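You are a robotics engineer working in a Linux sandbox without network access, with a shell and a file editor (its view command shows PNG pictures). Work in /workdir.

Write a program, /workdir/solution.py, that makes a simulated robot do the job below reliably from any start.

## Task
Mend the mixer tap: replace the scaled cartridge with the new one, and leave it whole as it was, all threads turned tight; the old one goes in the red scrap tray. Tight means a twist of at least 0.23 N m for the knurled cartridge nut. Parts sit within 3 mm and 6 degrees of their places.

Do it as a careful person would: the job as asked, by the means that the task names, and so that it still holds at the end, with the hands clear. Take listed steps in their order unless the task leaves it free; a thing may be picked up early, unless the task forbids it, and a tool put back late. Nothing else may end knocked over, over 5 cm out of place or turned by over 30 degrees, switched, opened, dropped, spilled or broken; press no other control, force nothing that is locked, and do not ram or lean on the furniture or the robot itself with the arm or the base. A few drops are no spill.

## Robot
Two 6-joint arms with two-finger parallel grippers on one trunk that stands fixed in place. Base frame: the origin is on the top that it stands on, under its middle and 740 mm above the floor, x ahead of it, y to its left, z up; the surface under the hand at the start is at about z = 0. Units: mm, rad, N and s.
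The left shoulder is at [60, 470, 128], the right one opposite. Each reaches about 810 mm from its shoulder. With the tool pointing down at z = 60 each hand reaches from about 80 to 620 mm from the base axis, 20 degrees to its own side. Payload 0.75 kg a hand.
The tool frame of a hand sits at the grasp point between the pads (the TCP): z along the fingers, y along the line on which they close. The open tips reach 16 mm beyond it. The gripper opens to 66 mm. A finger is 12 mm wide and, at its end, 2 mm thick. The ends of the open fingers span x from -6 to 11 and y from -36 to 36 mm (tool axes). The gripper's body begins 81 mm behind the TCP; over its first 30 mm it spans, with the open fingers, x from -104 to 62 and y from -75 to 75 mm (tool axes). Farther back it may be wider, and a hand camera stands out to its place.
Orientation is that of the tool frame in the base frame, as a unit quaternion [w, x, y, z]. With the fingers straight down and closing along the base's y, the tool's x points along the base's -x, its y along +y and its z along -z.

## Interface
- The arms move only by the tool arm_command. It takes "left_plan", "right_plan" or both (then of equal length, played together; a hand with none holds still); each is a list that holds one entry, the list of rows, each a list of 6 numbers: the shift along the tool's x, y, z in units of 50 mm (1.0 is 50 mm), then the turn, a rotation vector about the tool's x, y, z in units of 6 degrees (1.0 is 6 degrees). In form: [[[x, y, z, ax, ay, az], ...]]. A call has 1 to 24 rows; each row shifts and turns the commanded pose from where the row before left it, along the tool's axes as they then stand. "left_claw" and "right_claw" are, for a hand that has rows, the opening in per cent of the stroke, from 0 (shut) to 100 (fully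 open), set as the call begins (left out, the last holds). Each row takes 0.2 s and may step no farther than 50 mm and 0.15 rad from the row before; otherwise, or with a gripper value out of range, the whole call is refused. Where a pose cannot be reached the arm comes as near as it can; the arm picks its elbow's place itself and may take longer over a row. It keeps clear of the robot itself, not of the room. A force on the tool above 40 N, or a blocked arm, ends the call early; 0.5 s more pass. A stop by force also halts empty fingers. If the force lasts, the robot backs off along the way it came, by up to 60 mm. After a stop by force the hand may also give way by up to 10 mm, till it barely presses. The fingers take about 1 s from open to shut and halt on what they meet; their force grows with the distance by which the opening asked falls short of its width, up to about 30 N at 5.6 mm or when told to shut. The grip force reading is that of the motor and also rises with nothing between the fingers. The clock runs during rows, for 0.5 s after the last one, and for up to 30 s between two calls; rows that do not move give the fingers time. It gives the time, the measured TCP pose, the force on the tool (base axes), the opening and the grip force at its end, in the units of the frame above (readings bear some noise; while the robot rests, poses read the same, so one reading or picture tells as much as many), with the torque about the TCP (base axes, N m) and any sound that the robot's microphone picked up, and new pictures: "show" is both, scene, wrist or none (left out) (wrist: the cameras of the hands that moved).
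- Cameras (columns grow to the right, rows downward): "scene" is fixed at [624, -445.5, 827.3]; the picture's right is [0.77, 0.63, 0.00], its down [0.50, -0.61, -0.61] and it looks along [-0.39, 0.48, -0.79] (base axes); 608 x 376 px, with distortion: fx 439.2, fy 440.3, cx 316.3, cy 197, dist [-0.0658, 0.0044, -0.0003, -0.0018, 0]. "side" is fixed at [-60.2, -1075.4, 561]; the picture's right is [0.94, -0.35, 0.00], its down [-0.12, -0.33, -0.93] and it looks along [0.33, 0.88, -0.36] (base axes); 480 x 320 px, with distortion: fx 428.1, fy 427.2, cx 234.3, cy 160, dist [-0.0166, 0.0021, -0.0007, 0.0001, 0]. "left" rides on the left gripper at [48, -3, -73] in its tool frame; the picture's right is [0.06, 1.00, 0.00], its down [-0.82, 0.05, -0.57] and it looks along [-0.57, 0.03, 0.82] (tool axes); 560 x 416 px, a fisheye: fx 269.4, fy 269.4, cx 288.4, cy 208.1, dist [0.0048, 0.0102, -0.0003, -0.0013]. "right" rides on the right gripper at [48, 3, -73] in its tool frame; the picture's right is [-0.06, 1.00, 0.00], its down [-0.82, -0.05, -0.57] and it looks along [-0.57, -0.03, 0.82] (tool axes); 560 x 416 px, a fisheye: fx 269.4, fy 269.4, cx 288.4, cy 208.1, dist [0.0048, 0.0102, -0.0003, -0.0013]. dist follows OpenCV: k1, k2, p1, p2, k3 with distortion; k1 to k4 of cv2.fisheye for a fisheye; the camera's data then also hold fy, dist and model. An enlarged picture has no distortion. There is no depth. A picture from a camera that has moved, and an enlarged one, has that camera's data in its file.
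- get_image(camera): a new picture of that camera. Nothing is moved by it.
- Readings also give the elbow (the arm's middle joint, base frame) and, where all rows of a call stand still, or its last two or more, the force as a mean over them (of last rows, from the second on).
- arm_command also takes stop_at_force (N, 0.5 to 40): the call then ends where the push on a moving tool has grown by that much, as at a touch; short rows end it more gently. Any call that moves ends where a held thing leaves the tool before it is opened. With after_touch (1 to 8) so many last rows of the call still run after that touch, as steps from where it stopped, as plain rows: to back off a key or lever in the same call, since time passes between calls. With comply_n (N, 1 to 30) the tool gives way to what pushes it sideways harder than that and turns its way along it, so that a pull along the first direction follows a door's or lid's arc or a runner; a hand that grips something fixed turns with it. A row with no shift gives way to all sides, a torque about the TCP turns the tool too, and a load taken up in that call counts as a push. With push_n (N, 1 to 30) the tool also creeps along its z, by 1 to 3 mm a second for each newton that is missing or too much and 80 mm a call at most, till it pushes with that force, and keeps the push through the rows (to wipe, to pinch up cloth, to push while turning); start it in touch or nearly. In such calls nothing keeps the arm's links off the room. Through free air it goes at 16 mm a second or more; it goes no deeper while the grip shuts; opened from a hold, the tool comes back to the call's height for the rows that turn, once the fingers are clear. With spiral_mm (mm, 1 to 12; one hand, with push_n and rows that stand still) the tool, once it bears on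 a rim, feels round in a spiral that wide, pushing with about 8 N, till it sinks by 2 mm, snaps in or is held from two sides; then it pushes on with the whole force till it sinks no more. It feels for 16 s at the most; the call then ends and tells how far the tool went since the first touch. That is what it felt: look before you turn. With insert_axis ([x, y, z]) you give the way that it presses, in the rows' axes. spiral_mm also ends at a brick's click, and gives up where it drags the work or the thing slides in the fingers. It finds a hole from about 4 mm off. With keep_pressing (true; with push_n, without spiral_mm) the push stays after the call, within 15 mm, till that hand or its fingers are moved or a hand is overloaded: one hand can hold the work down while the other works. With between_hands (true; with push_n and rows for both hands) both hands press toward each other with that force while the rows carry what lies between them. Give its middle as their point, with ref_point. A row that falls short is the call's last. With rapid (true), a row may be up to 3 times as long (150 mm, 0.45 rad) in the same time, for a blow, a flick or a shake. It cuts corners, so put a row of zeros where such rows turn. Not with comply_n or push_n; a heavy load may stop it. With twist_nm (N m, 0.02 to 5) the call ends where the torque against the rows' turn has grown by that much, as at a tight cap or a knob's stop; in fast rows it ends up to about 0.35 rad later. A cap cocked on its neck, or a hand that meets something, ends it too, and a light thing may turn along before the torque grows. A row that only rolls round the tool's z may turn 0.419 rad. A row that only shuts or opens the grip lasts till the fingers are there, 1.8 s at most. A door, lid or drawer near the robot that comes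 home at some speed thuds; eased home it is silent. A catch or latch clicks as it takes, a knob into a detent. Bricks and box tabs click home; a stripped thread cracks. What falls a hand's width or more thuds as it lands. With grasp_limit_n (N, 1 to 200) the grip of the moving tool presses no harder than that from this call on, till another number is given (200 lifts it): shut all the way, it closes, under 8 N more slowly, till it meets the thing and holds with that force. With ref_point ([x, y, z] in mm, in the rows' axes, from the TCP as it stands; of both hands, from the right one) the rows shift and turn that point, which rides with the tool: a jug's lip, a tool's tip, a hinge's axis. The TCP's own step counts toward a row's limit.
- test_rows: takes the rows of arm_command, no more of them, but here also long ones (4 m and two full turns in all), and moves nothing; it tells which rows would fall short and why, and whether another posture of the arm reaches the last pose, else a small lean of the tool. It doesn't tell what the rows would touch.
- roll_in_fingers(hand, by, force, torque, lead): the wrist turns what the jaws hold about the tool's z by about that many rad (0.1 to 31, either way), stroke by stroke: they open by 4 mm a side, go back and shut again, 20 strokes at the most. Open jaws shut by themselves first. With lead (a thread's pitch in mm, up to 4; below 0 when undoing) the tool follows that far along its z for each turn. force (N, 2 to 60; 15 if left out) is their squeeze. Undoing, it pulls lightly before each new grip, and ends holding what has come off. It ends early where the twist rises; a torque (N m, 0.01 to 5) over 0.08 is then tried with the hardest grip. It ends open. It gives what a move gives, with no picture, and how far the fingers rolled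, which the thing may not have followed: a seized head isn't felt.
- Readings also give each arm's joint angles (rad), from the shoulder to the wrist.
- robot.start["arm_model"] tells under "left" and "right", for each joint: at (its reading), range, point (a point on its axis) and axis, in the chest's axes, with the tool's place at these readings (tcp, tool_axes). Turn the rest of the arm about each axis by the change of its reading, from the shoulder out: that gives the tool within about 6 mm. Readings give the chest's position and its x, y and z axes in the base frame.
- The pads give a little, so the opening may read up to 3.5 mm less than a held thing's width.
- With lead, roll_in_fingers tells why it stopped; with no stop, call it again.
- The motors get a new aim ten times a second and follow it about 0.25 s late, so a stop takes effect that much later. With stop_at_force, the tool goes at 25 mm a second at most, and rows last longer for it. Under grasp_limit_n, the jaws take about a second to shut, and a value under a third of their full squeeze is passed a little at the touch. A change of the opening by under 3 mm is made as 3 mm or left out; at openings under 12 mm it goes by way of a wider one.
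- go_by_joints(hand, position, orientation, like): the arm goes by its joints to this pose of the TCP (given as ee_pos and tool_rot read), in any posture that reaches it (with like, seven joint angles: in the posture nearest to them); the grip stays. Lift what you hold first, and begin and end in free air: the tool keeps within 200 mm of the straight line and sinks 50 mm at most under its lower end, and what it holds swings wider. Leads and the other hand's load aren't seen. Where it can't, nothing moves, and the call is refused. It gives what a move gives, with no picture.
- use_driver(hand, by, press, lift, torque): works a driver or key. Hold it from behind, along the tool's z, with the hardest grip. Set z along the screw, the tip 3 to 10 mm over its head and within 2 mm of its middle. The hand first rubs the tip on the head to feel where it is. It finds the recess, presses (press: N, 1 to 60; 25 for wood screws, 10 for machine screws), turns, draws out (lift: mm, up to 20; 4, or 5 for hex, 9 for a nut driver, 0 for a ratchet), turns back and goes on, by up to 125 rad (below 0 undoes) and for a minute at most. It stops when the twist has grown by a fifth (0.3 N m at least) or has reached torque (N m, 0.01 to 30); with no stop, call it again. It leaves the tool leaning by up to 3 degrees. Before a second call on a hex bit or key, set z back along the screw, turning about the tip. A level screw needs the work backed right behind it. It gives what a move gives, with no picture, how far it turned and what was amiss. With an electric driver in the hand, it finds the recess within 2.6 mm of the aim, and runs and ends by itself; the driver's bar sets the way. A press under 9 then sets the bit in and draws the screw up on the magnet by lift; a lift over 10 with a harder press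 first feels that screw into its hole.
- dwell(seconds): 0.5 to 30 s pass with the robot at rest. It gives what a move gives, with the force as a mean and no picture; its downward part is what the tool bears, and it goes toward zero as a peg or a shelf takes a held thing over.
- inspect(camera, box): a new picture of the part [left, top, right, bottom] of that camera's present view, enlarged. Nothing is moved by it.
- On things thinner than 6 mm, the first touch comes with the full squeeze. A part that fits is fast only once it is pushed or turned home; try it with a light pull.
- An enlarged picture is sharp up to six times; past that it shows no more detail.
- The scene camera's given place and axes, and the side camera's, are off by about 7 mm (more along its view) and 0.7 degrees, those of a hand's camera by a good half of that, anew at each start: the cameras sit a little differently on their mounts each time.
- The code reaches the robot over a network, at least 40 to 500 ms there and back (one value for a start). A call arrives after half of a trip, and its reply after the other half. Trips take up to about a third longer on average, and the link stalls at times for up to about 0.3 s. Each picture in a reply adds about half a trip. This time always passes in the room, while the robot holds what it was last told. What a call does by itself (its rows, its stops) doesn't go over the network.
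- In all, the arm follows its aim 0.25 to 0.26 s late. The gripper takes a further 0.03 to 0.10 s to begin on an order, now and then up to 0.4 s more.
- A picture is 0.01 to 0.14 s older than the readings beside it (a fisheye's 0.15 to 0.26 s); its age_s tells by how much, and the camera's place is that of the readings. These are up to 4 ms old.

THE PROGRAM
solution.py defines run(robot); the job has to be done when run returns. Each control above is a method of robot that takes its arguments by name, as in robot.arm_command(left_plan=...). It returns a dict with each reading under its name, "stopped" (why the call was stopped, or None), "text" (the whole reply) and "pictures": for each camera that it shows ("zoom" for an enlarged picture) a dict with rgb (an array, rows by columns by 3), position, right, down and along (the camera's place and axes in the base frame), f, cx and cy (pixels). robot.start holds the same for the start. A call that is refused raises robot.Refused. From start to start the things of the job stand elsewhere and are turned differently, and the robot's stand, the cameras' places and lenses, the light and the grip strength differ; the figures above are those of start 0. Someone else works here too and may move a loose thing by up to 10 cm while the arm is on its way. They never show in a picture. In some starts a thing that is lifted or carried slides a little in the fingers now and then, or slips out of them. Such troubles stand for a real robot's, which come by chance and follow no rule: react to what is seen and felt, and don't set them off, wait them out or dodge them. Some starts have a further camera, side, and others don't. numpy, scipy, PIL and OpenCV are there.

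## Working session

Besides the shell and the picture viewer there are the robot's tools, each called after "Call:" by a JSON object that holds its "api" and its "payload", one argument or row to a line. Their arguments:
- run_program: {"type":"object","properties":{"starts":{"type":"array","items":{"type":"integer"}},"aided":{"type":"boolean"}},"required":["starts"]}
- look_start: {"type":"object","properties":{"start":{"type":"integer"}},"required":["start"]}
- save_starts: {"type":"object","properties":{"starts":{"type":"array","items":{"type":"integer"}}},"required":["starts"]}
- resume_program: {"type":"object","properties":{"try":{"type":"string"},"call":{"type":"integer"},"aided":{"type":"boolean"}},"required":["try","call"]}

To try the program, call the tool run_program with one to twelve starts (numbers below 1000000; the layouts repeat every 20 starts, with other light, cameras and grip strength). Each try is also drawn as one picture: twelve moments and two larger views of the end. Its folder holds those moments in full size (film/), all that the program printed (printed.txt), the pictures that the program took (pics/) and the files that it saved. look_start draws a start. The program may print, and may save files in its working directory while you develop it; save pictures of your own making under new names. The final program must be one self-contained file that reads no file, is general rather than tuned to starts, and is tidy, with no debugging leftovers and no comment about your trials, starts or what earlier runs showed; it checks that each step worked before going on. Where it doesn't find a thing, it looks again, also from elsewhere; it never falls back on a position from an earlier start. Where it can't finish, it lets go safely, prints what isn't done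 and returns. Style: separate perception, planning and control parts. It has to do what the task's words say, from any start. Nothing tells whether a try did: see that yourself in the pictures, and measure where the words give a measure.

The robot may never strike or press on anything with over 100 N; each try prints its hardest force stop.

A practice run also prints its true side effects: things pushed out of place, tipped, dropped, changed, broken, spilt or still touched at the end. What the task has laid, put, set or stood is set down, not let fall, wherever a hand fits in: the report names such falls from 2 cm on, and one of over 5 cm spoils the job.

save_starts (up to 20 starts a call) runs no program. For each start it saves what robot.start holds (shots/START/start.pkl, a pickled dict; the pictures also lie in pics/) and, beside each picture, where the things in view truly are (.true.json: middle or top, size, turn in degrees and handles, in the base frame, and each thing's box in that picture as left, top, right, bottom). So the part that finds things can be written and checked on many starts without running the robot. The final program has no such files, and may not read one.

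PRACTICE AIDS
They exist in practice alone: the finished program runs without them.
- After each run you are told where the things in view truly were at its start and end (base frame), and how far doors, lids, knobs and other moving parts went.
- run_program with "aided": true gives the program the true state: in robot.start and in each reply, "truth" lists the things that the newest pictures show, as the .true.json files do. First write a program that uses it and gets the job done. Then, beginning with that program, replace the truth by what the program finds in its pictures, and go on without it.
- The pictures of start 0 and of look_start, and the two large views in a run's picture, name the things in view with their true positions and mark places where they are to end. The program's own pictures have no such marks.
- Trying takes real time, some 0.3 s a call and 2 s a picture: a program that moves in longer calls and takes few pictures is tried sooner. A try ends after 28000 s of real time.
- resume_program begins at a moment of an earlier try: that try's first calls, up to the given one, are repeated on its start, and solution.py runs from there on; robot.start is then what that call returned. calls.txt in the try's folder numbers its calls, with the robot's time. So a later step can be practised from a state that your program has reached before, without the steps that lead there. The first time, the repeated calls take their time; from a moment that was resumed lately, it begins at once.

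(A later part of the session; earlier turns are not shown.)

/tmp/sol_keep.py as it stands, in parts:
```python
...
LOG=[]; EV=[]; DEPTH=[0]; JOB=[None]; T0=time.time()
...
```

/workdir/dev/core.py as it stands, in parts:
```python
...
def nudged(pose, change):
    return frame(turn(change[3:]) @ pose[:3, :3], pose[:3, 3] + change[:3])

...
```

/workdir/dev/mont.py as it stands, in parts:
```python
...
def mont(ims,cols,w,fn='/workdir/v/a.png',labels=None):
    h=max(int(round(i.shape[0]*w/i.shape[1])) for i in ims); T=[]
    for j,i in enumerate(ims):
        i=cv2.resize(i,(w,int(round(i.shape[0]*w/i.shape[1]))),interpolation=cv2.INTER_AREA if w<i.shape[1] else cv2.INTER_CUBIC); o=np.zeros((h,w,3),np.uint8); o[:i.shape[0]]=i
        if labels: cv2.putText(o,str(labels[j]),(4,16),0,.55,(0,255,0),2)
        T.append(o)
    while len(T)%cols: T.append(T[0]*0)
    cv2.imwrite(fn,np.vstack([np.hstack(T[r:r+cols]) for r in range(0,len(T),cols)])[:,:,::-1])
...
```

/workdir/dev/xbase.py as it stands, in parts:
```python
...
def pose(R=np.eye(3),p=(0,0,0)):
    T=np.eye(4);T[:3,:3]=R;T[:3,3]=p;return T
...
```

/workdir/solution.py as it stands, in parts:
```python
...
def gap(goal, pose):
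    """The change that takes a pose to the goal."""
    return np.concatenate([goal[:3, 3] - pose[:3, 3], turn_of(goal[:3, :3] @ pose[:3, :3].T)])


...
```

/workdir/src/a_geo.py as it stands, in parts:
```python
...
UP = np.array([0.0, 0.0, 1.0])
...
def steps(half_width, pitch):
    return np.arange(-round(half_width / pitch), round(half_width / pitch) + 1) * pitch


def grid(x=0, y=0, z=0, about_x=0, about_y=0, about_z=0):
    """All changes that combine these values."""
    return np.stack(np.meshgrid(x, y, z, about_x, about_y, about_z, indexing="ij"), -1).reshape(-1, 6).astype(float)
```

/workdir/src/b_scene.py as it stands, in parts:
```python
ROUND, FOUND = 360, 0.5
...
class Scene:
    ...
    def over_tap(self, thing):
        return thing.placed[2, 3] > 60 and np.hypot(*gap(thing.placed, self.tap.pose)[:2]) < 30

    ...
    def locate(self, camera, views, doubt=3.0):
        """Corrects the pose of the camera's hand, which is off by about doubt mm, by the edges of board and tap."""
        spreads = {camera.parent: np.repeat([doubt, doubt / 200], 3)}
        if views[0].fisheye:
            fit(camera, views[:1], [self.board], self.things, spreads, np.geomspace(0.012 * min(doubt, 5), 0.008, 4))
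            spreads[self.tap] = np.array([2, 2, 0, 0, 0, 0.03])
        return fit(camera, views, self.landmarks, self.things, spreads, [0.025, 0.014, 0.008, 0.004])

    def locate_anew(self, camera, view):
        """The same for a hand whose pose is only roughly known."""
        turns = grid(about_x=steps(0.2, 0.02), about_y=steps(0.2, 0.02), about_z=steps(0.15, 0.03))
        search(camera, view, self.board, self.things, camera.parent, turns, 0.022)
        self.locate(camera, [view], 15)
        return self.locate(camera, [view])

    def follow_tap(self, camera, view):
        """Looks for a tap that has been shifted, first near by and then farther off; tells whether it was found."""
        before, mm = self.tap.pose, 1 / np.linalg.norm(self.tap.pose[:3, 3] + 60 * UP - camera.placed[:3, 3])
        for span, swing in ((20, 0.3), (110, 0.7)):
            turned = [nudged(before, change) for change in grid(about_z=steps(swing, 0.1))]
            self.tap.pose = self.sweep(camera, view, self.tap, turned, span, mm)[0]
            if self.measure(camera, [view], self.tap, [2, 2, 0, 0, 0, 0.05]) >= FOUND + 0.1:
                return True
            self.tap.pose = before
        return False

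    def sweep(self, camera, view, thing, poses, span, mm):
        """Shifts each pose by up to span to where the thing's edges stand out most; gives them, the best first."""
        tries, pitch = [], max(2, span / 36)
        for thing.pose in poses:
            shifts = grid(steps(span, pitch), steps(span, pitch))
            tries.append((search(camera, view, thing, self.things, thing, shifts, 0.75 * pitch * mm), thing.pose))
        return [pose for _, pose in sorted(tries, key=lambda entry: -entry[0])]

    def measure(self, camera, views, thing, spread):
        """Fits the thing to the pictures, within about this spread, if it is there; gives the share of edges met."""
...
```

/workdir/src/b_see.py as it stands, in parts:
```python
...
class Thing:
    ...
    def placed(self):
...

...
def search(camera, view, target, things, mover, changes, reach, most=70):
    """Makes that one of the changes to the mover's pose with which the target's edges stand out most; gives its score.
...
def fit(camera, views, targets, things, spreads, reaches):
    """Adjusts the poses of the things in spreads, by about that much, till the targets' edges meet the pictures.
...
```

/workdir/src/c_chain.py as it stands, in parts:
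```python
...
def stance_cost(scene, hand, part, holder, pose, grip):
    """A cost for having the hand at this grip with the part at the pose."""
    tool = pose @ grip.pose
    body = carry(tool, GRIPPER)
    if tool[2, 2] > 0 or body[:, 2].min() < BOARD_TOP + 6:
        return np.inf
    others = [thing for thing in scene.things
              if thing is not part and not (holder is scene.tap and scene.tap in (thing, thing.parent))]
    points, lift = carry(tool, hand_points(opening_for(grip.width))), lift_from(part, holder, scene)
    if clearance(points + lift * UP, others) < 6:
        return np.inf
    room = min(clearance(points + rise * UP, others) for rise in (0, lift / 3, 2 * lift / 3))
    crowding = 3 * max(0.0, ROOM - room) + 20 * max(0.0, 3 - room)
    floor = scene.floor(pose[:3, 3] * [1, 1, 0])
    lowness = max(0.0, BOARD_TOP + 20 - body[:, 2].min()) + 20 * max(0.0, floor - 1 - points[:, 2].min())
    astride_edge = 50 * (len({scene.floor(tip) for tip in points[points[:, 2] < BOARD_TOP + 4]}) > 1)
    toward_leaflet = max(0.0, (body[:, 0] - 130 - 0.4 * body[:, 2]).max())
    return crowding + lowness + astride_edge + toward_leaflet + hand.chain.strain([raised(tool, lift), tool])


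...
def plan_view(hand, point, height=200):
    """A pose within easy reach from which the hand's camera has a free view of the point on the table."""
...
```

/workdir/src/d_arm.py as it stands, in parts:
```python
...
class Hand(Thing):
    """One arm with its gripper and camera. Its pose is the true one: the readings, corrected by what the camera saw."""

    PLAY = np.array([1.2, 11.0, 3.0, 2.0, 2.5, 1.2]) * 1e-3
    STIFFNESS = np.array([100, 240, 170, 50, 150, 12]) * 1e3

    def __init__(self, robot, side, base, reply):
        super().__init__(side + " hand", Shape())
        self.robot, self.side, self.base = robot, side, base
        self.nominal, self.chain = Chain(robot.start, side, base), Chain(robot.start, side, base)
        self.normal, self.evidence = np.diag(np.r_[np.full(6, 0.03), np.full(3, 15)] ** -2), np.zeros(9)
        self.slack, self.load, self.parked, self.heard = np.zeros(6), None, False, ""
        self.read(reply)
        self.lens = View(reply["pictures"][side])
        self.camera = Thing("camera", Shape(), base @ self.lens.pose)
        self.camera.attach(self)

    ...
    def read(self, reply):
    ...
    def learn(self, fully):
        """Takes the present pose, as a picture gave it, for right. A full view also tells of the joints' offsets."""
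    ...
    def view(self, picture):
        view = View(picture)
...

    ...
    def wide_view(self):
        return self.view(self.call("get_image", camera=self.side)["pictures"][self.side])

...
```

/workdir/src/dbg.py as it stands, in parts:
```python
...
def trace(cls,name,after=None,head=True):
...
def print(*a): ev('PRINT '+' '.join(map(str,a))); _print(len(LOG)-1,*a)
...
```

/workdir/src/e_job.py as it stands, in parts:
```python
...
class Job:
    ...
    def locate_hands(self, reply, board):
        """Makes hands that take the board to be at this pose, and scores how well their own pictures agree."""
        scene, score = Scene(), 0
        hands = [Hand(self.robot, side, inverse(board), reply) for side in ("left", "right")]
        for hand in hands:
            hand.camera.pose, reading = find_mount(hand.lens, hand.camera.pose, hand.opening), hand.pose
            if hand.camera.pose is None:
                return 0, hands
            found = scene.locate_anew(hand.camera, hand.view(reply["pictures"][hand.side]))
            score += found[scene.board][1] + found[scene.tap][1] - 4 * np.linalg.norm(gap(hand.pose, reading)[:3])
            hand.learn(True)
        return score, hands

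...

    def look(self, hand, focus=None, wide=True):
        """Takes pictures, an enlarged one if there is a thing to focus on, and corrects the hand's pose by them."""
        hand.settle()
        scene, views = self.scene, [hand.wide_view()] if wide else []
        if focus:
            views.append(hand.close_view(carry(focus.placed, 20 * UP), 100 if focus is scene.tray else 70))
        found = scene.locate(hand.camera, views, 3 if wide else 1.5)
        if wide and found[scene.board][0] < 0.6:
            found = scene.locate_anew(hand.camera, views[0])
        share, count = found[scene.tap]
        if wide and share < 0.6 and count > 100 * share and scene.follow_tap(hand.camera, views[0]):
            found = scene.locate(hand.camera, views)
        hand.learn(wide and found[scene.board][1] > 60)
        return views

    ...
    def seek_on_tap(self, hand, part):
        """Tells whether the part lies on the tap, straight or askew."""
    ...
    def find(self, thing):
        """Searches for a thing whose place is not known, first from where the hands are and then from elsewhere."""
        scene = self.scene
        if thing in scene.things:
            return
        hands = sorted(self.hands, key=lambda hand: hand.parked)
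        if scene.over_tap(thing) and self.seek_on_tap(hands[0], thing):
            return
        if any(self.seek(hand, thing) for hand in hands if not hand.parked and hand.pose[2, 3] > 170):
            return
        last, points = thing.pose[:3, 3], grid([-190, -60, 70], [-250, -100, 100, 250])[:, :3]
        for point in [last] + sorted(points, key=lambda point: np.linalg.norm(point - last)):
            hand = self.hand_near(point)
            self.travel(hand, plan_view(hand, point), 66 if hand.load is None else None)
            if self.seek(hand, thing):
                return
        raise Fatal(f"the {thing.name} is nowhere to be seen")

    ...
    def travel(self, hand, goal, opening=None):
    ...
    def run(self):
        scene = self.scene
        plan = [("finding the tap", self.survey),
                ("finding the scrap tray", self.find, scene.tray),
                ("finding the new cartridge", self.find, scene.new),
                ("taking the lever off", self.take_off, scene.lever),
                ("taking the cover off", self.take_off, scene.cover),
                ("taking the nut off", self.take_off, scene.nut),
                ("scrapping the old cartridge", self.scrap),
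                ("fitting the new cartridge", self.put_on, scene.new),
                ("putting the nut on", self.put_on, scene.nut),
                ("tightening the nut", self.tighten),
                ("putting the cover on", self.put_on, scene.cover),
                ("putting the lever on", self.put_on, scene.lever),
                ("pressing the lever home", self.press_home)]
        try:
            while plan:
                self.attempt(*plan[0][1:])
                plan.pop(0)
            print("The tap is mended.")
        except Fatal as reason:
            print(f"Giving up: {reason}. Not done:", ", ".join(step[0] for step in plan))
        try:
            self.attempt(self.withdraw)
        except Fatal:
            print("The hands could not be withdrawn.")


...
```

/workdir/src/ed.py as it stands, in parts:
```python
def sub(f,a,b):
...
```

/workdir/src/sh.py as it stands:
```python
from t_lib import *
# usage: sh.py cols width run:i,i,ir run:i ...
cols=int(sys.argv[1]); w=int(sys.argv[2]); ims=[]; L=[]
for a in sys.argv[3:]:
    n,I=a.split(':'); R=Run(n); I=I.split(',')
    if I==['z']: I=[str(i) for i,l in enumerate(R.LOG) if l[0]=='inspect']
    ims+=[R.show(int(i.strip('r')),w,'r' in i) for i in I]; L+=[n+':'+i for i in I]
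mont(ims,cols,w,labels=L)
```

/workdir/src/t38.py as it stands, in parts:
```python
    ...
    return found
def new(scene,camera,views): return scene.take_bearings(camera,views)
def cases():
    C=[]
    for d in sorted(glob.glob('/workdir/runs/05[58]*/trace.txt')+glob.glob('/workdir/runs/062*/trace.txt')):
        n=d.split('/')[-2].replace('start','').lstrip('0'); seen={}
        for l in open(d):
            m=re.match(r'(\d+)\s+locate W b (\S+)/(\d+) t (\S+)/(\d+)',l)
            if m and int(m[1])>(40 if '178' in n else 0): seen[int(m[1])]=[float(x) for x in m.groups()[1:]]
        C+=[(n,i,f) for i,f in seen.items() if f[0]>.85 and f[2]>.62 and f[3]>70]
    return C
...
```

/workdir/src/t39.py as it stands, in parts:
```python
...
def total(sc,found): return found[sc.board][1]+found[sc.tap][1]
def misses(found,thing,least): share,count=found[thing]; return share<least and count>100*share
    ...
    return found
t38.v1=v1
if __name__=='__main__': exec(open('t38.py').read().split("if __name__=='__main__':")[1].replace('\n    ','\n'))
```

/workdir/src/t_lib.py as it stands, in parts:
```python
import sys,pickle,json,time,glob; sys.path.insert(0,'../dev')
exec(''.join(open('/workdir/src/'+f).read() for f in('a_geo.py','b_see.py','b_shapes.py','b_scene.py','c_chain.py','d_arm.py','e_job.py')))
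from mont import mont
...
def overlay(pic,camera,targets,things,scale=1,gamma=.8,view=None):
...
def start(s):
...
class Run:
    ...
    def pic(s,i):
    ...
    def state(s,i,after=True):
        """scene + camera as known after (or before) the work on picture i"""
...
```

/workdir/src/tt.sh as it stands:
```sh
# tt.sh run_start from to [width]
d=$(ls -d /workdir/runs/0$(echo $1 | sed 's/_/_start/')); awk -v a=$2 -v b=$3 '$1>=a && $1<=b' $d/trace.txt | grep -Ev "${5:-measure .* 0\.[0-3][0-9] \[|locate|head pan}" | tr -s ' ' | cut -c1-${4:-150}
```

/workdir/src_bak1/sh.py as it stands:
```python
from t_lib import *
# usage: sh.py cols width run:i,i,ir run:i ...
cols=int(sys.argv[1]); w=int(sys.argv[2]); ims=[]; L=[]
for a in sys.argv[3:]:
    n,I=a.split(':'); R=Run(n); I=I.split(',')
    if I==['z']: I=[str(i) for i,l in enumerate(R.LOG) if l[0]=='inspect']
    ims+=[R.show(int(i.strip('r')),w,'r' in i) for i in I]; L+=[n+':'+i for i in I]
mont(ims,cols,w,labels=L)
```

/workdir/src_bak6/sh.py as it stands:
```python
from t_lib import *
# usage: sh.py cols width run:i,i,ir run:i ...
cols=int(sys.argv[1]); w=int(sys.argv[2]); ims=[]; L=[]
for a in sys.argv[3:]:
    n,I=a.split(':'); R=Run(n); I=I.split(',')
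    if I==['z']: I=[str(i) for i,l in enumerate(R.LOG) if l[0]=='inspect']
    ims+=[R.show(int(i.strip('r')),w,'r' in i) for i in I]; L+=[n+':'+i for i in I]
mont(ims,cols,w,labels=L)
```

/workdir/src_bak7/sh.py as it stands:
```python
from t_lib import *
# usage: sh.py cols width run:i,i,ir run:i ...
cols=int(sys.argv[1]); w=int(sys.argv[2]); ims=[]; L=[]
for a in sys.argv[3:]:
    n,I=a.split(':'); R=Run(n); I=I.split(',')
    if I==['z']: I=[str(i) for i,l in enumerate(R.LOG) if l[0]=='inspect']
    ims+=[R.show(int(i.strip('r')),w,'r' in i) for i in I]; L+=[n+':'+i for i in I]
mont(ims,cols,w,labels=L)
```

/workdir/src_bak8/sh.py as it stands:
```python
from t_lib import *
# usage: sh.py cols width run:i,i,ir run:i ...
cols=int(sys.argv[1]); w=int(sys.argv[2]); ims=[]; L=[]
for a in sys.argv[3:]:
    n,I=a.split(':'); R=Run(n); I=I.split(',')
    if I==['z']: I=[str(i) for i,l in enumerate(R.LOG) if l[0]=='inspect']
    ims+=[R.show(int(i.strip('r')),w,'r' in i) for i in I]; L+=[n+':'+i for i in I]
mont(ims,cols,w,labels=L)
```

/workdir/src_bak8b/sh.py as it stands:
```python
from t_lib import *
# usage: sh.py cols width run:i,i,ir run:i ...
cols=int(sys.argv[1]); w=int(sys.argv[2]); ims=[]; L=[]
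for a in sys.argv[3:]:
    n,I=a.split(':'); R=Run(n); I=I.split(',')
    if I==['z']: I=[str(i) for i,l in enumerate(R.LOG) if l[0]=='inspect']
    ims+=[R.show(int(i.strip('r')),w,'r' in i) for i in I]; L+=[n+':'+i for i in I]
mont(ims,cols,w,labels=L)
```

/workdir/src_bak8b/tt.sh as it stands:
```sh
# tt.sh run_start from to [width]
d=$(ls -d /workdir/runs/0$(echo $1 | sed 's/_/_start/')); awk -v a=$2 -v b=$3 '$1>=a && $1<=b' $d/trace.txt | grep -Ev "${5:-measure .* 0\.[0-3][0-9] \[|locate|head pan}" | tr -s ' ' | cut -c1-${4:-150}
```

```bash
cd /workdir/src; python3 - <<'E'
s=open('t39.py').read()
s=s.replace("t38.v1=v1","""def by_board(self,camera,view):
    turns = grid(about_x=steps(0.2, 0.02), about_y=steps(0.2, 0.02), about_z=steps(0.15, 0.03))
    search(camera, view, self.board, self.things, camera.parent, turns, 0.022)
    self.locate(camera, [view], 15)
def by_tap2(self,camera,view):
    hand=camera.parent; mm=1/np.linalg.norm(self.tap.pose[:3,3]+60*UP-camera.placed[:3,3])
    search(camera,view,self.tap,self.things,hand,grid(steps(26,2),steps(26,2),steps(18,6)),1.5*mm)
    fit(camera,[view],[self.board,self.tap],self.things,{hand:np.repeat([8,0.04],3)},np.geomspace(0.06,0.008,5))
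def make(waylist,bl=0.8,tl=0.65):
    def v(sc,camera,views):
        hand=camera.parent; start=(hand.pose,sc.tap.pose); tries=[]
        for ways in waylist:
            hand.pose,sc.tap.pose=start
            for way in ways: way(sc,camera,views[0]); sc.tap.pose=start[1]
            f=sc.locate(camera,views); tries.append((total(sc,f)-10*len(ways),hand.pose,sc.tap.pose,f))
            if f[sc.board][0]>bl and not misses(f,sc.tap,tl): break
        _,hand.pose,sc.tap.pose,found=max(tries,key=lambda e:e[0])
        if misses(found,sc.tap,0.6) and sc.follow_tap(camera,views[0]): found=sc.locate(camera,views)
        return found
    return v
t38.v2=make([(),(by_board,),(by_board,by_tap2)])
t38.v3=make([(),(by_board,),(by_board,by_tap2),(by_tap2,)])
t38.v4=make([(),(by_board,),(by_tap2,)])
t38.v5=make([(),(by_board,),(by_board,by_tap),(by_tap,)])
t38.v1=v1""")
open('t39.py','w').write(s)
E
for v in v1 v2 v3 v4 v5; do python3 t39.py $v 200 10 2.5; done
```

```text
['v1', '200', '10', '2.5'] 668 rel>3: 2 hand>5: 4 tap>4: 1 median [0.03 0.32 0.03 0.27 0.74] cpu max 1.8637199749999986
   398 ('58_148', 5, [1.0, 217.0, 0.71, 139.0]) [  5.15   9.31   1.64   2.81   0.17   0.82 178.     0.68 136.  ]
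   450 ('58_150', 88, [0.99, 213.0, 0.86, 414.0]) [  4.96  14.     3.08   5.66   0.76   0.94 204.     0.63 304.  ]
['v2', '200', '10', '2.5'] 668 rel>3: 8 hand>5: 11 tap>4: 1 median [0.03 0.28 0.03 0.25 0.59] cpu max 3.051113650999998
   465 ('58_150', 361, [0.98, 127.0, 0.84, 512.0]) [ 21.11  21.09   8.5    0.47   2.65   0.71 106.     0.28 172.  ]
   64 ('55_134', 183, [0.99, 128.0, 0.85, 700.0]) [ 15.09  27.54  12.46   1.94   2.83   0.59  67.     0.44 328.  ]
   202 ('55_139', 455, [1.0, 110.0, 0.92, 124.0]) [ 14.75  20.36   4.1    0.83   3.05   1.   109.     0.18  36.  ]
   282 ('55_143', 240, [0.92, 113.0, 0.81, 582.0]) [ 13.59   9.93   7.75   0.22   2.7    0.51  70.     0.25 202.  ]
   525 ('58_153', 234, [0.88, 103.0, 0.92, 248.0]) [ 12.5   12.95   3.53   0.99   2.45   0.42  48.     0.3  102.  ]
   145 ('55_137', 333, [0.99, 121.0, 0.84, 440.0]) [ 10.66  13.15   6.26   1.89   1.54   0.27  35.     0.56 252.  ]
   398 ('58_148', 5, [1.0, 217.0, 0.71, 139.0]) [  5.15   9.31   1.64   2.81   0.19   0.82 178.     0.68 136.  ]
   456 ('58_150', 149, [0.99, 223.0, 0.83, 382.0]) [  3.3    9.52   2.01   3.9    0.55   0.96 215.     0.65 302.  ]
['v3', '200', '10', '2.5'] 668 rel>3: 2 hand>5: 5 tap>4: 1 median [0.03 0.28 0.02 0.25 0.59] cpu max 1.8146711619999998
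   398 ('58_148', 5, [1.0, 217.0, 0.71, 139.0]) [  5.15   9.31   1.64   2.81   0.19   0.82 178.     0.68 136.  ]
   456 ('58_150', 149, [0.99, 223.0, 0.83, 382.0]) [  3.3    9.52   2.01   3.9    0.39   0.96 215.     0.65 302.  ]
['v4', '200', '10', '2.5'] 668 rel>3: 7 hand>5: 9 tap>4: 2 median [0.03 0.3  0.03 0.26 0.59] cpu max 2.207449220000001
   140 ('55_137', 219, [0.96, 45.0, 0.93, 240.0]) [32.13 25.54  7.36  0.74  1.76  0.94 44.    0.16 33.  ]
   291 ('55_143', 474, [0.93, 178.0, 0.86, 326.0]) [ 23.78  26.59   4.73   5.41   1.99   0.59 142.     0.61 250.  ]
   251 ('55_142', 11, [0.89, 152.0, 0.67, 158.0]) [ 13.53  16.19   4.81   0.31   2.07   0.66 121.     0.46 122.  ]
   483 ('58_151', 248, [1.0, 157.0, 0.89, 655.0]) [ 11.16  16.31   6.32   0.11   2.21   0.57  88.     0.49 321.  ]
   390 ('58_147', 371, [0.92, 142.0, 0.81, 366.0]) [  7.65   7.85   4.65   0.72   0.59   0.08  14.     0.62 294.  ]
   398 ('58_148', 5, [1.0, 217.0, 0.71, 139.0]) [  5.15   9.31   1.64   2.81   0.12   0.82 178.     0.68 136.  ]
   456 ('58_150', 149, [0.99, 223.0, 0.83, 382.0]) [  3.3    9.52   2.01   3.9    0.56   0.96 215.     0.65 302.  ]
['v5', '200', '10', '2.5'] 668 rel>3: 2 hand>5: 5 tap>4: 1 median [0.03 0.27 0.03 0.24 0.63] cpu max 3.2868748309999987
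   398 ('58_148', 5, [1.0, 217.0, 0.71, 139.0]) [  5.15   9.31   1.64   2.81   0.13   0.82 178.     0.68 136.  ]
   456 ('58_150', 149, [0.99, 223.0, 0.83, 382.0]) [  3.3    9.52   2.01   3.9    0.59   0.96 215.     0.65 302.  ]
```

```bash
cd /workdir/src; for m in 6 25; do for v in old v3; do python3 t39.py $v 100 1.5 0.4 $m | cut -c1-170 | head -6; done; done
```

```text
['old', '100', '1.5', '0.4', '6'] 668 rel>3: 4 hand>5: 1 tap>4: 5 median [0.03 0.44 0.03 0.42 0.62] cpu max 1.9993646959999998
   181 ('55_139', 32, [0.98, 122.0, 0.85, 165.0]) [ 12.77   2.     0.26  10.98   2.     0.9  112.     0.09  16.  ]
   470 ('58_150', 512, [1.0, 209.0, 0.78, 303.0]) [  9.27   4.08   0.88   9.58   1.94   0.99 208.     0.18  72.  ]
   20 ('55_132', 387, [0.98, 175.0, 0.91, 88.0]) [  4.96   2.38   0.67   5.42   0.13   0.99 175.     0.68  63.  ]
   469 ('58_150', 465, [0.95, 87.0, 0.9, 95.0]) [ 4.28  3.62  0.49  6.33  0.15  1.   91.    0.92 97.  ]
['v3', '100', '1.5', '0.4', '6'] 668 rel>3: 17 hand>5: 38 tap>4: 43 median [0.2  2.65 0.17 2.93 1.17] cpu max 4.248553177000002
   181 ('55_139', 32, [0.98, 122.0, 0.85, 165.0]) [ 12.77   2.     0.26  10.98   3.86   0.9  112.     0.09  16.  ]
   3 ('55_132', 47, [0.92, 197.0, 0.81, 463.0]) [  9.1   12.5    1.56   8.1    3.15   0.83 142.     0.56 319.  ]
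   150 ('55_137', 445, [0.99, 134.0, 0.86, 237.0]) [  8.76  18.53   3.82   8.32   1.22   0.85 116.     0.63 152.  ]
   271 ('55_142', 497, [1.0, 221.0, 0.68, 207.0]) [  8.16  13.48   2.58   3.15   4.25   0.97 187.     0.4  134.  ]
   291 ('55_143', 474, [0.93, 178.0, 0.86, 326.0]) [  8.11  17.4    2.59   9.69   3.52   0.58 110.     0.51 203.  ]
['old', '100', '1.5', '0.4', '25'] 668 rel>3: 13 hand>5: 0 tap>4: 12 median [0.04 0.4  0.04 0.42 0.83] cpu max 2.430744565
   587 ('58_155', 361, [0.99, 136.0, 0.87, 396.0]) [ 71.21   0.68   0.17  70.92   1.62   0.93 123.     0.06  19.  ]
   256 ('55_142', 116, [1.0, 135.0, 0.85, 453.0]) [ 59.83   0.49   0.04  59.48   1.49   0.96 129.     0.04   8.  ]
   181 ('55_139', 32, [0.98, 122.0, 0.85, 165.0]) [47.03  2.1   0.14 45.15  1.7   0.71 94.    0.33 36.  ]
   470 ('58_150', 512, [1.0, 209.0, 0.78, 303.0]) [ 46.8    2.77   0.52  47.29   1.57   0.99 225.     0.04   8.  ]
   291 ('55_143', 474, [0.93, 178.0, 0.86, 326.0]) [ 42.1    1.43   0.33  42.76   1.61   0.7  124.     0.02  10.  ]
['v3', '100', '1.5', '0.4', '25'] 668 rel>3: 27 hand>5: 52 tap>4: 61 median [ 0.25  8.65  0.21 16.02  2.29] cpu max 3.6418421449999983
   587 ('58_155', 361, [0.99, 136.0, 0.87, 396.0]) [ 71.21   0.68   0.17  70.92   3.13   0.93 123.     0.06  19.  ]
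   376 ('58_147', 113, [0.99, 138.0, 0.82, 476.0]) [ 61.83  34.34   0.64  59.52   3.12   0.04   3.     0.23 139.  ]
   256 ('55_142', 116, [1.0, 135.0, 0.85, 453.0]) [ 59.83   0.49   0.04  59.48   2.84   0.96 129.     0.04   8.  ]
   181 ('55_139', 32, [0.98, 122.0, 0.85, 165.0]) [47.03  2.1   0.14 45.15  3.38  0.71 94.    0.33 36.  ]
   311 ('58_144', 342, [0.99, 148.0, 0.87, 511.0]) [ 46.99  17.18   1.67  38.37   3.04   0.67 105.     0.24 131.  ]
```

```bash
cd /workdir/src; md5sum ../solution.py; python3 - <<'E'
s=open('t39.py').read()
s=s.replace("t38.v1=v1","""def make2(waylist,bl=0.8,tl=0.65,bw=1,pen=1):
    def v(sc,camera,views):
        hand=camera.parent; start=(hand.pose,sc.tap.pose); tries=[]
        for ways in waylist:
            hand.pose,sc.tap.pose=start
            for way in ways: way(sc,camera,views[0])
            sc.locate(camera,views[:1]) if ways else 0
            f=sc.locate(camera,views); tries.append((bw*f[sc.board][1]+f[sc.tap][1]-10*len(ways)-pen*np.linalg.norm(gap(hand.pose,start[0])[:3]),hand.pose,sc.tap.pose,f))
            if not ways and f[sc.board][0]>bl and not misses(f,sc.tap,tl): break
        _,hand.pose,sc.tap.pose,found=max(tries,key=lambda e:e[0])
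        return found
    return v
def follow(sc,camera,view): sc.locate(camera,[view]); sc.follow_tap(camera,view)
t38.v6=make2([(),(by_board,),(by_board,by_tap2),(by_tap2,),(follow,),(by_board,follow)])
t38.v7=make2([(),(by_board,),(by_board,by_tap2),(by_tap2,),(follow,)],bw=2)
t38.v1=v1""")
open('t39.py','w').write(s)
E
for a in "100 1.5 0.4 6" "100 10 2.5"; do for v in v6 v7; do timeout 280 python3 t39.py $v $a | cut -c1-170 | head -5; done; done
```

```text
d15fcea82f53a00aed423018bec09b0d  ../solution.py
['v6', '100', '1.5', '0.4', '6'] 668 rel>3: 3 hand>5: 2 tap>4: 4 median [0.04 0.47 0.03 0.48 3.5 ] cpu max 7.821483663999999
   181 ('55_139', 32, [0.98, 122.0, 0.85, 165.0]) [ 7.63 21.55  3.09 11.96  7.52  0.77 95.    0.31 75.  ]
   20 ('55_132', 387, [0.98, 175.0, 0.91, 88.0]) [  4.96   2.38   0.67   5.42   0.15   0.99 175.     0.68  63.  ]
   469 ('58_150', 465, [0.95, 87.0, 0.9, 95.0]) [ 4.28  3.62  0.49  6.33  0.14  1.   91.    0.92 97.  ]
['v7', '100', '1.5', '0.4', '6'] 668 rel>3: 3 hand>5: 1 tap>4: 4 median [0.05 0.52 0.03 0.49 2.39] cpu max 4.810704586
   181 ('55_139', 32, [0.98, 122.0, 0.85, 165.0]) [ 12.9    2.17   0.13  10.98   4.51   0.9  112.     0.09  16.  ]
   20 ('55_132', 387, [0.98, 175.0, 0.91, 88.0]) [  4.96   2.38   0.67   5.42   0.19   0.99 175.     0.68  63.  ]
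   469 ('58_150', 465, [0.95, 87.0, 0.9, 95.0]) [ 4.28  3.62  0.49  6.33  0.15  1.   91.    0.92 97.  ]
['v6', '100', '10', '2.5'] 668 rel>3: 4 hand>5: 6 tap>4: 2 median [0.04 0.34 0.03 0.31 3.87] cpu max 7.281680468999999
   181 ('55_139', 32, [0.98, 122.0, 0.85, 165.0]) [ 13.01  14.8    4.22   1.31   6.06   0.63 101.     0.6  136.  ]
   469 ('58_150', 465, [0.95, 87.0, 0.9, 95.0]) [ 7.35 13.67  2.53  0.79  3.82  0.73 68.    0.91 96.  ]
   367 ('58_146', 448, [1.0, 56.0, 0.88, 176.0]) [  6.32  26.81   4.77   1.31   4.84   0.11   5.     0.79 164.  ]
   398 ('58_148', 5, [1.0, 217.0, 0.71, 139.0]) [  5.15   9.31   1.64   2.81   0.13   0.82 178.     0.68 136.  ]
Still running in the background as job /tmp/bash_jobs.1000/530d4439c457 (pid 8333).
```

```bash
sleep 100; cat /tmp/bash_jobs.1000/530d4439c457/stdout | tail -6; cd /workdir/src; python3 sh.py 2 600 55_139:32,32r 58_150:465 58_146:448
```

```text
   398 ('58_148', 5, [1.0, 217.0, 0.71, 139.0]) [  5.15   9.31   1.64   2.81   0.13   0.82 178.     0.68 136.  ]
['v7', '100', '10', '2.5'] 668 rel>3: 4 hand>5: 4 tap>4: 0 median [0.04 0.33 0.03 0.27 3.22] cpu max 5.353145267000002
   367 ('58_146', 448, [1.0, 56.0, 0.88, 176.0]) [37.46 38.25  5.83  1.72  2.72  0.71 64.    0.29 73.  ]
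   181 ('55_139', 32, [0.98, 122.0, 0.85, 165.0]) [ 13.01  14.8    4.22   1.31   4.71   0.63 101.     0.6  136.  ]
   469 ('58_150', 465, [0.95, 87.0, 0.9, 95.0]) [ 7.35 13.67  2.53  0.79  2.08  0.73 68.    0.91 96.  ]
   398 ('58_148', 5, [1.0, 217.0, 0.71, 139.0]) [  5.15   9.31   1.64   2.81   0.14   0.82 178.     0.68 136.  ]
```

View /workdir/v/a.png

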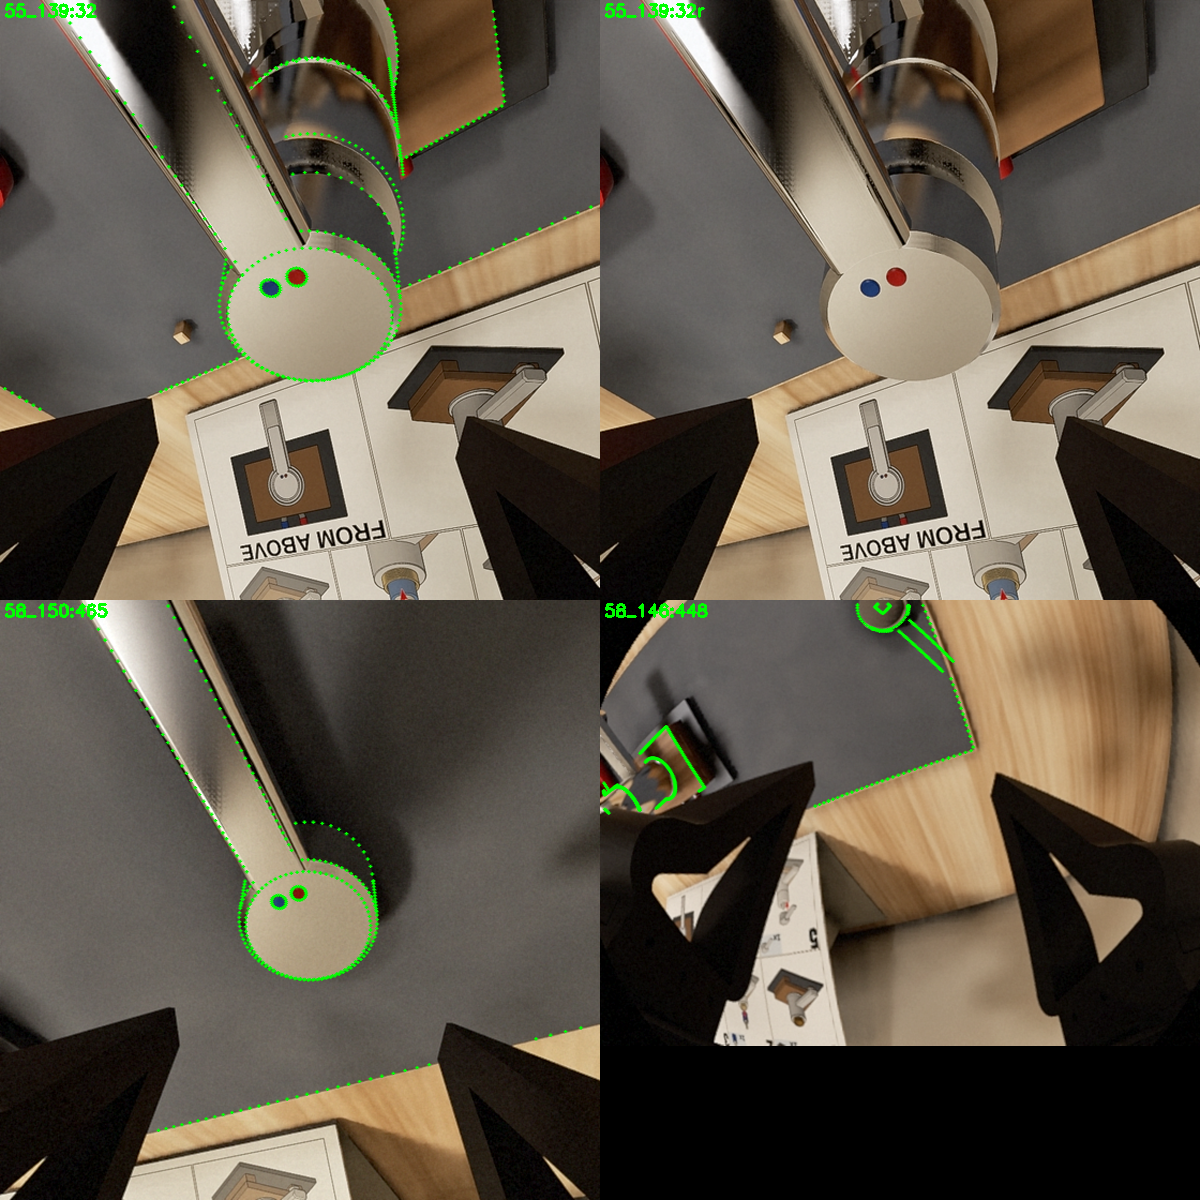

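```bash
cd /workdir/src; python3 - <<'E'
from ed import sub
sub('b_scene.py','''    def follow_tap(self, camera, view):
        """Looks for a tap that has been shifted, first near by and then farther off; tells whether it was found."""
        before, mm = self.tap.pose, 1 / np.linalg.norm(self.tap.pose[:3, 3] + 60 * UP - camera.placed[:3, 3])
        for span, swing in ((20, 0.3), (110, 0.7)):
            turned = [nudged(before, change) for change in grid(about_z=steps(swing, 0.1))]
            self.tap.pose = self.sweep(camera, view, self.tap, turned, span, mm)[0]
            if self.measure(camera, [view], self.tap, [2, 2, 0, 0, 0, 0.05]) >= FOUND + 0.1:
                return True
            self.tap.pose = before
        return False
''','''    def locate_by_tap(self, camera, view):
        """Shifts the hand till the tap fits, for a view in which the board's edges leave the hand's place in doubt."""
        hand, mm = camera.parent, 1 / np.linalg.norm(self.tap.pose[:3, 3] + 60 * UP - camera.placed[:3, 3])
        search(camera, view, self.tap, self.things, hand, grid(steps(26, 2), steps(26, 2), steps(18, 6)), 1.5 * mm)
        spreads = {hand: np.repeat([8, 0.04], 3)}
        fit(camera, [view], [self.board, self.tap], self.things, spreads, np.geomspace(0.06, 0.008, 5))
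        self.locate(camera, [view])

    def follow_tap(self, camera, view):
        """Looks for a tap that has been shifted, first near by and then farther off."""
        self.locate(camera, [view])
        before, mm = self.tap.pose, 1 / np.linalg.norm(self.tap.pose[:3, 3] + 60 * UP - camera.placed[:3, 3])
        for span, swing in ((20, 0.3), (110, 0.7)):
            turned = [nudged(before, change) for change in grid(about_z=steps(swing, 0.1))]
            self.tap.pose = self.sweep(camera, view, self.tap, turned, span, mm)[0]
            if self.measure(camera, [view], self.tap, [2, 2, 0, 0, 0, 0.05]) >= FOUND + 0.1:
                return
            self.tap.pose = before

    def misfit(self, found):
        """Tells whether too little was met of the board's edges, or of the tap's where many of them are in view."""
        share, count = found[self.tap]
        return found[self.board][0] < 0.8 or share < 0.65 and count > 100 * share

    def take_bearings(self, camera, views):
        """Locates the hand, starting with a wide view; tells whether the pictures bear the result out.

        Where they do not at once, the hand may be far off or the tap shifted, and what explains them best is taken.
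        """
        hand, before = camera.parent, (camera.parent.pose, self.tap.pose)

        def after(*remedies):
            hand.pose, self.tap.pose = before
            for remedy in remedies:
                remedy(camera, views[0])
            found = self.locate(camera, views)
            cost = 10 * len(remedies) + np.linalg.norm(gap(hand.pose, before[0])[:3])
            return 2 * found[self.board][1] + found[self.tap][1] - cost, hand.pose, self.tap.pose, found

        tries = [after()]
        if self.misfit(tries[0][-1]):
            tries.append(after(self.locate_anew))
            if any(found[self.tap][1] for *_, found in tries):
                tries += [after(self.locate_anew, self.locate_by_tap), after(self.locate_by_tap), after(self.follow_tap)]
        _, hand.pose, self.tap.pose, found = max(tries, key=lambda entry: entry[0])
        return found[self.board][1] > 60 and not self.misfit(found)
''')
sub('e_job.py','''        found = scene.locate(hand.camera, views, 3 if wide else 1.5)
        if wide and found[scene.board][0] < 0.6:
            found = scene.locate_anew(hand.camera, views[0])
        share, count = found[scene.tap]
        if wide and share < 0.6 and count > 100 * share and scene.follow_tap(hand.camera, views[0]):
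            found = scene.locate(hand.camera, views)
        hand.learn(wide and found[scene.board][1] > 60)
''','''        if not wide:
            scene.locate(hand.camera, views, 1.5)
        hand.learn(wide and scene.take_bearings(hand.camera, views))
''')
sub('e_job.py','''            hand.learn(True)
        return score, hands''','''            hand.learn(found[scene.tap][1] > 60 and not scene.misfit(found))
        return score, hands''')
sub('e_job.py','''    def look(self, hand, focus=None, wide=True):''','''    def calibrate(self):
        """Shows each hand the whole tap with the board round it, which tells best what its readings are off by."""
        for hand in self.hands:
            self.travel(hand, plan_view(hand, self.scene.tap.pose[:3, 3], 235))
            self.look(hand)

    def look(self, hand, focus=None, wide=True):''')
sub('e_job.py','''                ("finding the scrap tray",''','''                ("calibrating the hands", self.calibrate),
                ("finding the scrap tray",''')
sub('e_job.py','''scene.over_tap(thing) and self.seek_on_tap(hands[0], thing):''','''scene.over_tap(thing) and any(self.seek_on_tap(hand, thing) for hand in hands):''')
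sub('d_arm.py','''        self.normal, self.evidence = np.diag(np.r_[np.full(6, 0.03), np.full(3, 15)] ** -2), np.zeros(9)''','''        self.normal, self.evidence = np.diag(self.DOUBT ** -2), np.zeros(9)''')
sub('d_arm.py','''    STIFFNESS =''','''    DOUBT = np.array([0.015, 0.008, 0.008, 0.035, 0.035, 0.045, 10, 10, 5])  # of the joints' zeros and the arm's place
    STIFFNESS =''')
sub('c_chain.py','''    toward_leaflet = max(0.0, (body[:, 0] - 130 - 0.4 * body[:, 2]).max())''','''    toward_leaflet = sum(max(0.0, (some[:, 0] - 130 - 0.4 * some[:, 2]).max()) for some in (body, points))''')
s=open('t38.py').read()
s=s.replace("def new(scene,camera,views): return scene.take_bearings(camera,views)","def new(scene,camera,views): scene.take_bearings(camera,views); p=(camera.parent.pose,scene.tap.pose); f=scene.locate(camera,views); camera.parent.pose,scene.tap.pose=p; return f")
open('t38.py','w').write(s)
E
cat > t40.py <<'E'
# replay of all wide views from the logged predictions: where does take_bearings differ from the logged result?
from t_lib import *
from multiprocessing import Pool
def one(n):
    R=Run(n); out=[]
    for w,l in enumerate(R.LOG):
        if l[0]!='get_image': continue
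        i=w+(w+1<len(R.LOG) and R.LOG[w+1][0]=='inspect' and any(e[0]==w+1 and 'locate W' in e[1] for e in R.EV))
        E=[e for e in R.EV if e[0]==i and 'locate W' in e[1]]
        if not E: continue
        sc,cam=R.state(w,False); views=[R.view(j,cam) for j in range(w,i+1)]; H=cam.parent; t=time.process_time()
        ok=sc.take_bearings(cam,views); S=E[-1][2]
        out.append((n,i,ok,np.linalg.norm(gap(H.pose,S[H.name][0])[:3]),np.linalg.norm(gap(sc.tap.pose,S['tap'][0])[:3]),time.process_time()-t,E[-1][1].strip()[:32],{k.name:v for k,v in sc.locate(cam,views).items() if k in(sc.board,sc.tap)}))
    return out
N=[d.split('/')[-2].replace('start','').lstrip('0') for p in sys.argv[1:] for d in sorted(glob.glob(f'/workdir/runs/0{p}*/trace.txt'))]
A=[o for r in Pool(2).map(one,N) for o in r]
print(len(A),'not borne out',sum(not a[2] for a in A),'slow',sum(a[5]>1 for a in A),'cpu max %.1f'%max(a[5] for a in A))
for a in A:
    if a[3]>2 or a[4]>2: print(a[0],a[1],a[2],'hand %.1f tap %.1f'%a[3:5],a[6],' '.join('%.2f/%d'%v for v in a[7].values()))
E
timeout 560 python3 t40.py 58 62 56 57
```

```text
732 not borne out 66 slow 57 cpu max 4.2
58_152 50 True hand 2.8 tap 1.4 locate W b 1.00/134 t 0.56/81 d[ 1.00/216 0.54/177
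62_171 31 False hand 4.7 tap 6.3 locate W b 0.80/40 t 0.98/103 d[ 0.98/51 0.97/103
62_178 21 True hand 12.8 tap 1.1 locate W b 1.00/106 t 0.24/33 d[ 1.00/155 0.88/210
62_178 26 False hand 13.1 tap 1.2 locate W b 0.72/151 t 0.32/96 d[ 1.00/207 0.41/86
56_140 30 False hand 10.5 tap 0.2 locate W b 0.88/28 t 0.53/61 d[- 0.88/42 0.55/58
56_140 54 True hand 6.3 tap 0.6 locate W b 0.91/116 t 0.44/45 d[ 0.97/121 0.67/64
57_129 541 True hand 11.1 tap 0.4 locate W b 0.61/52 t 0.98/47 d[- 0.82/71 0.75/43
57_140 32 False hand 2.2 tap 115.7 locate W b 0.87/52 t 0.65/83 d[- 0.98/54 0.23/33
```

```bash
cd /workdir/src; sh tt.sh 57_140 24 60 150 'measure .* 0\.[0-3][0-9] \[|head pan' | head -40; cat > t41.py <<'E'
from t_lib import *
ims=[];L=[]
for a in sys.argv[1:]:
    n,i=a.split(':'); i=int(i); R=Run(n); w=i-(R.LOG[i][0]=='inspect')
    sc,cam=R.state(w); ims.append(overlay(R.pic(w)[1],cam,sc.things,sc.things,1.1,view=R.view(w,cam))); L.append(a+' logged')
    sc,cam=R.state(w,False); sc.take_bearings(cam,[R.view(j,cam) for j in range(w,i+1)]); ims.append(overlay(R.pic(w)[1],cam,sc.things,sc.things,1.1,view=R.view(w,cam))); L.append('new')
mont(ims,2,616,labels=L)
E
python3 t41.py 57_129:541 57_140:32 62_178:26
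```

```text
27 creep [ 0.9 0.6 184.2] True: 6.2/-25/2.0 1.1/-18/0.3 1.5/-6/0.5 0.8/-4/0.2 1.1/8/0.2
29 travel(left hand,[-42.2 280.6 82.9]) miss [ 0.1 1.4 -1.9 0.8 0.6 -0.2] q [ 0.73 -0.2 2.38 -0.23 0.49 0.52]
32 locate W b 0.57/26 t 0.42/28 d[ 1.8 -0.2 -0.2 -0.6 0.5 0.4] tap [-0.9 0.5] -0.8
32 locate W b 0.73/30 t 0.23/32 d[-4.2 6. -9. -0.9 -0.7 -0.7] tap [-0.8 0.4] -1.1
32 locate W b 0.91/30 t 0.23/33 d[-0.1 0. -0.2 -0. -0. 0. ] tap [-0.8 0.4] -1.2
32 follow_tap(camera)
32 measure tap 0.43 [ 17.2 -19.6 0. ] y10 t0.0 d[0. 0. 0. 0. 0. 0.]
32 measure tap 0.66 [ 30.2 -111.4 0. ] y5 t0.0 d[ 0.4 -1.8 0. 0. 0. 0.2]
32 = [ 30.2 -111.4 0. ] y5 t0.0
32 locate W b 0.87/52 t 0.65/83 d[-0.9 -0.1 0.2 -0. -0. 0.1] tap [ 30.6 -111.3] 4.9
32 measure lever 0.62 [-40.8 282. 54.8] y-4 t10.3 d[ 2.3 -0. 2.1 0.3 3.4 2.9] inhand [2.1 0.1 8.3]
35 creep [-40. 280. 23.] True: 2.1/32/11.1 2.9/4/1.2 1.8/2/0.6 1.4/1/0.8
38 creep [-40. 280. 8.5] True: 1.4/16/0.8 0.6/9/1.7 1.7/4/1.9 0.6/-1/1.1
39 set_fingers(64) -> 64.1 at [-41.2 281.7 29.3]
41 creep [-41.2 281.7 47.3] True: 0.0/-18/0.0 0.8/-9/0.8 0.9/-0/1.5
42 creep [-41.2 282.6 83.8] True: 0.0/-37/0.0 4.3/0/1.0
44 locate z b 0.34/18 t 0.00/0 d[-0.1 1.6 0.1 0.2 0.1 -0.1] tap [ 30.6 -111.3] 4.9
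47 locate W b 0.42/45 t 0.00/0 d[ 0.2 0.2 0.4 -0.1 -0.1 -0.1] tap [ 30.6 -111.3] 4.9
47 locate W b 1.00/51 t 0.00/0 d[ 1.2 -6.1 0.7 2.5 -1.1 -0. ] tap [ 30.6 -111.3] 4.9
47 locate W b 1.00/51 t 0.00/0 d[-0. 0. -0. -0. 0. 0.] tap [ 30.6 -111.3] 4.9
47 measure lever 0.43 [-39.4 280.2 7.8] y0 t1.0 d[0. 0. 0. 0. 0. 0.]
47 PRINT Trouble: the lever is not where it was put
47 recover()
48 set_fingers(66) -> 64.1 at [-43.6 278.6 86.3]
49 travel(left hand,[-39.4 280.2 200. ],66) miss [-0.7 -1. 2.7 -0.5 -0.5 0.3] q [ 0.63 -0.03 1.68 0.08 1.52 0.03]
49 seek(left hand,lever)
51 locate W b 0.99/163 t 0.00/0 d[-4.6 -1.8 6.4 0.2 0.8 0.5] tap [ 30.6 -111.3] 4.9
52 measure lever 0.79 [-44.4 275.3 9. ] y5 t0.0 d[-0.2 0.4 0. 0. 0. -0.5]
52 measure lever 0.79 [-44.4 275.3 9. ] y5 t0.0 d[-0.4 1.3 0. 0. 0. 5.2]
52 measure lever 0.79 [-44.4 275.3 9. ] y5 t0.0 d[ 0.2 -0.4 0. 0. 0. -6.2]
52 measure lever 0.59 [-43.2 274.1 31. ] y0 t180.0 d[ 0.9 -0.8 0. 0. -0. -0.6]
52 measure lever 0.59 [-42.7 273.4 31. ] y0 t180.0 d[-0.7 1.4 0. 0. 0. 5. ]
52 measure lever 0.56 [-44.3 275.4 31. ] y7 t180.0 d[ 6.3 -4.3 0. -0. -0. -4.9]
52 recognise(camera,lever) [-51. 288. 25.] True
52 move(cover)
52 pick(cover)
52 approach(right hand,cover,w47 z[ 0. 0. -1.])
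55 travel(right hand,[ 33.6 -111. 201. ],66) miss [ 0.1 -0.6 -0.1 0.1 -0.1 0.2] q [0.79 0.45 1.03 0.02 1.63 0.68]
58 locate W b 0.95/119 t 0.04/18 d[ 2.1 -0.2 -1. 0.5 0.3 0.3] tap [ 30.3 -110.9] 5.0
58 follow_tap(camera)
```

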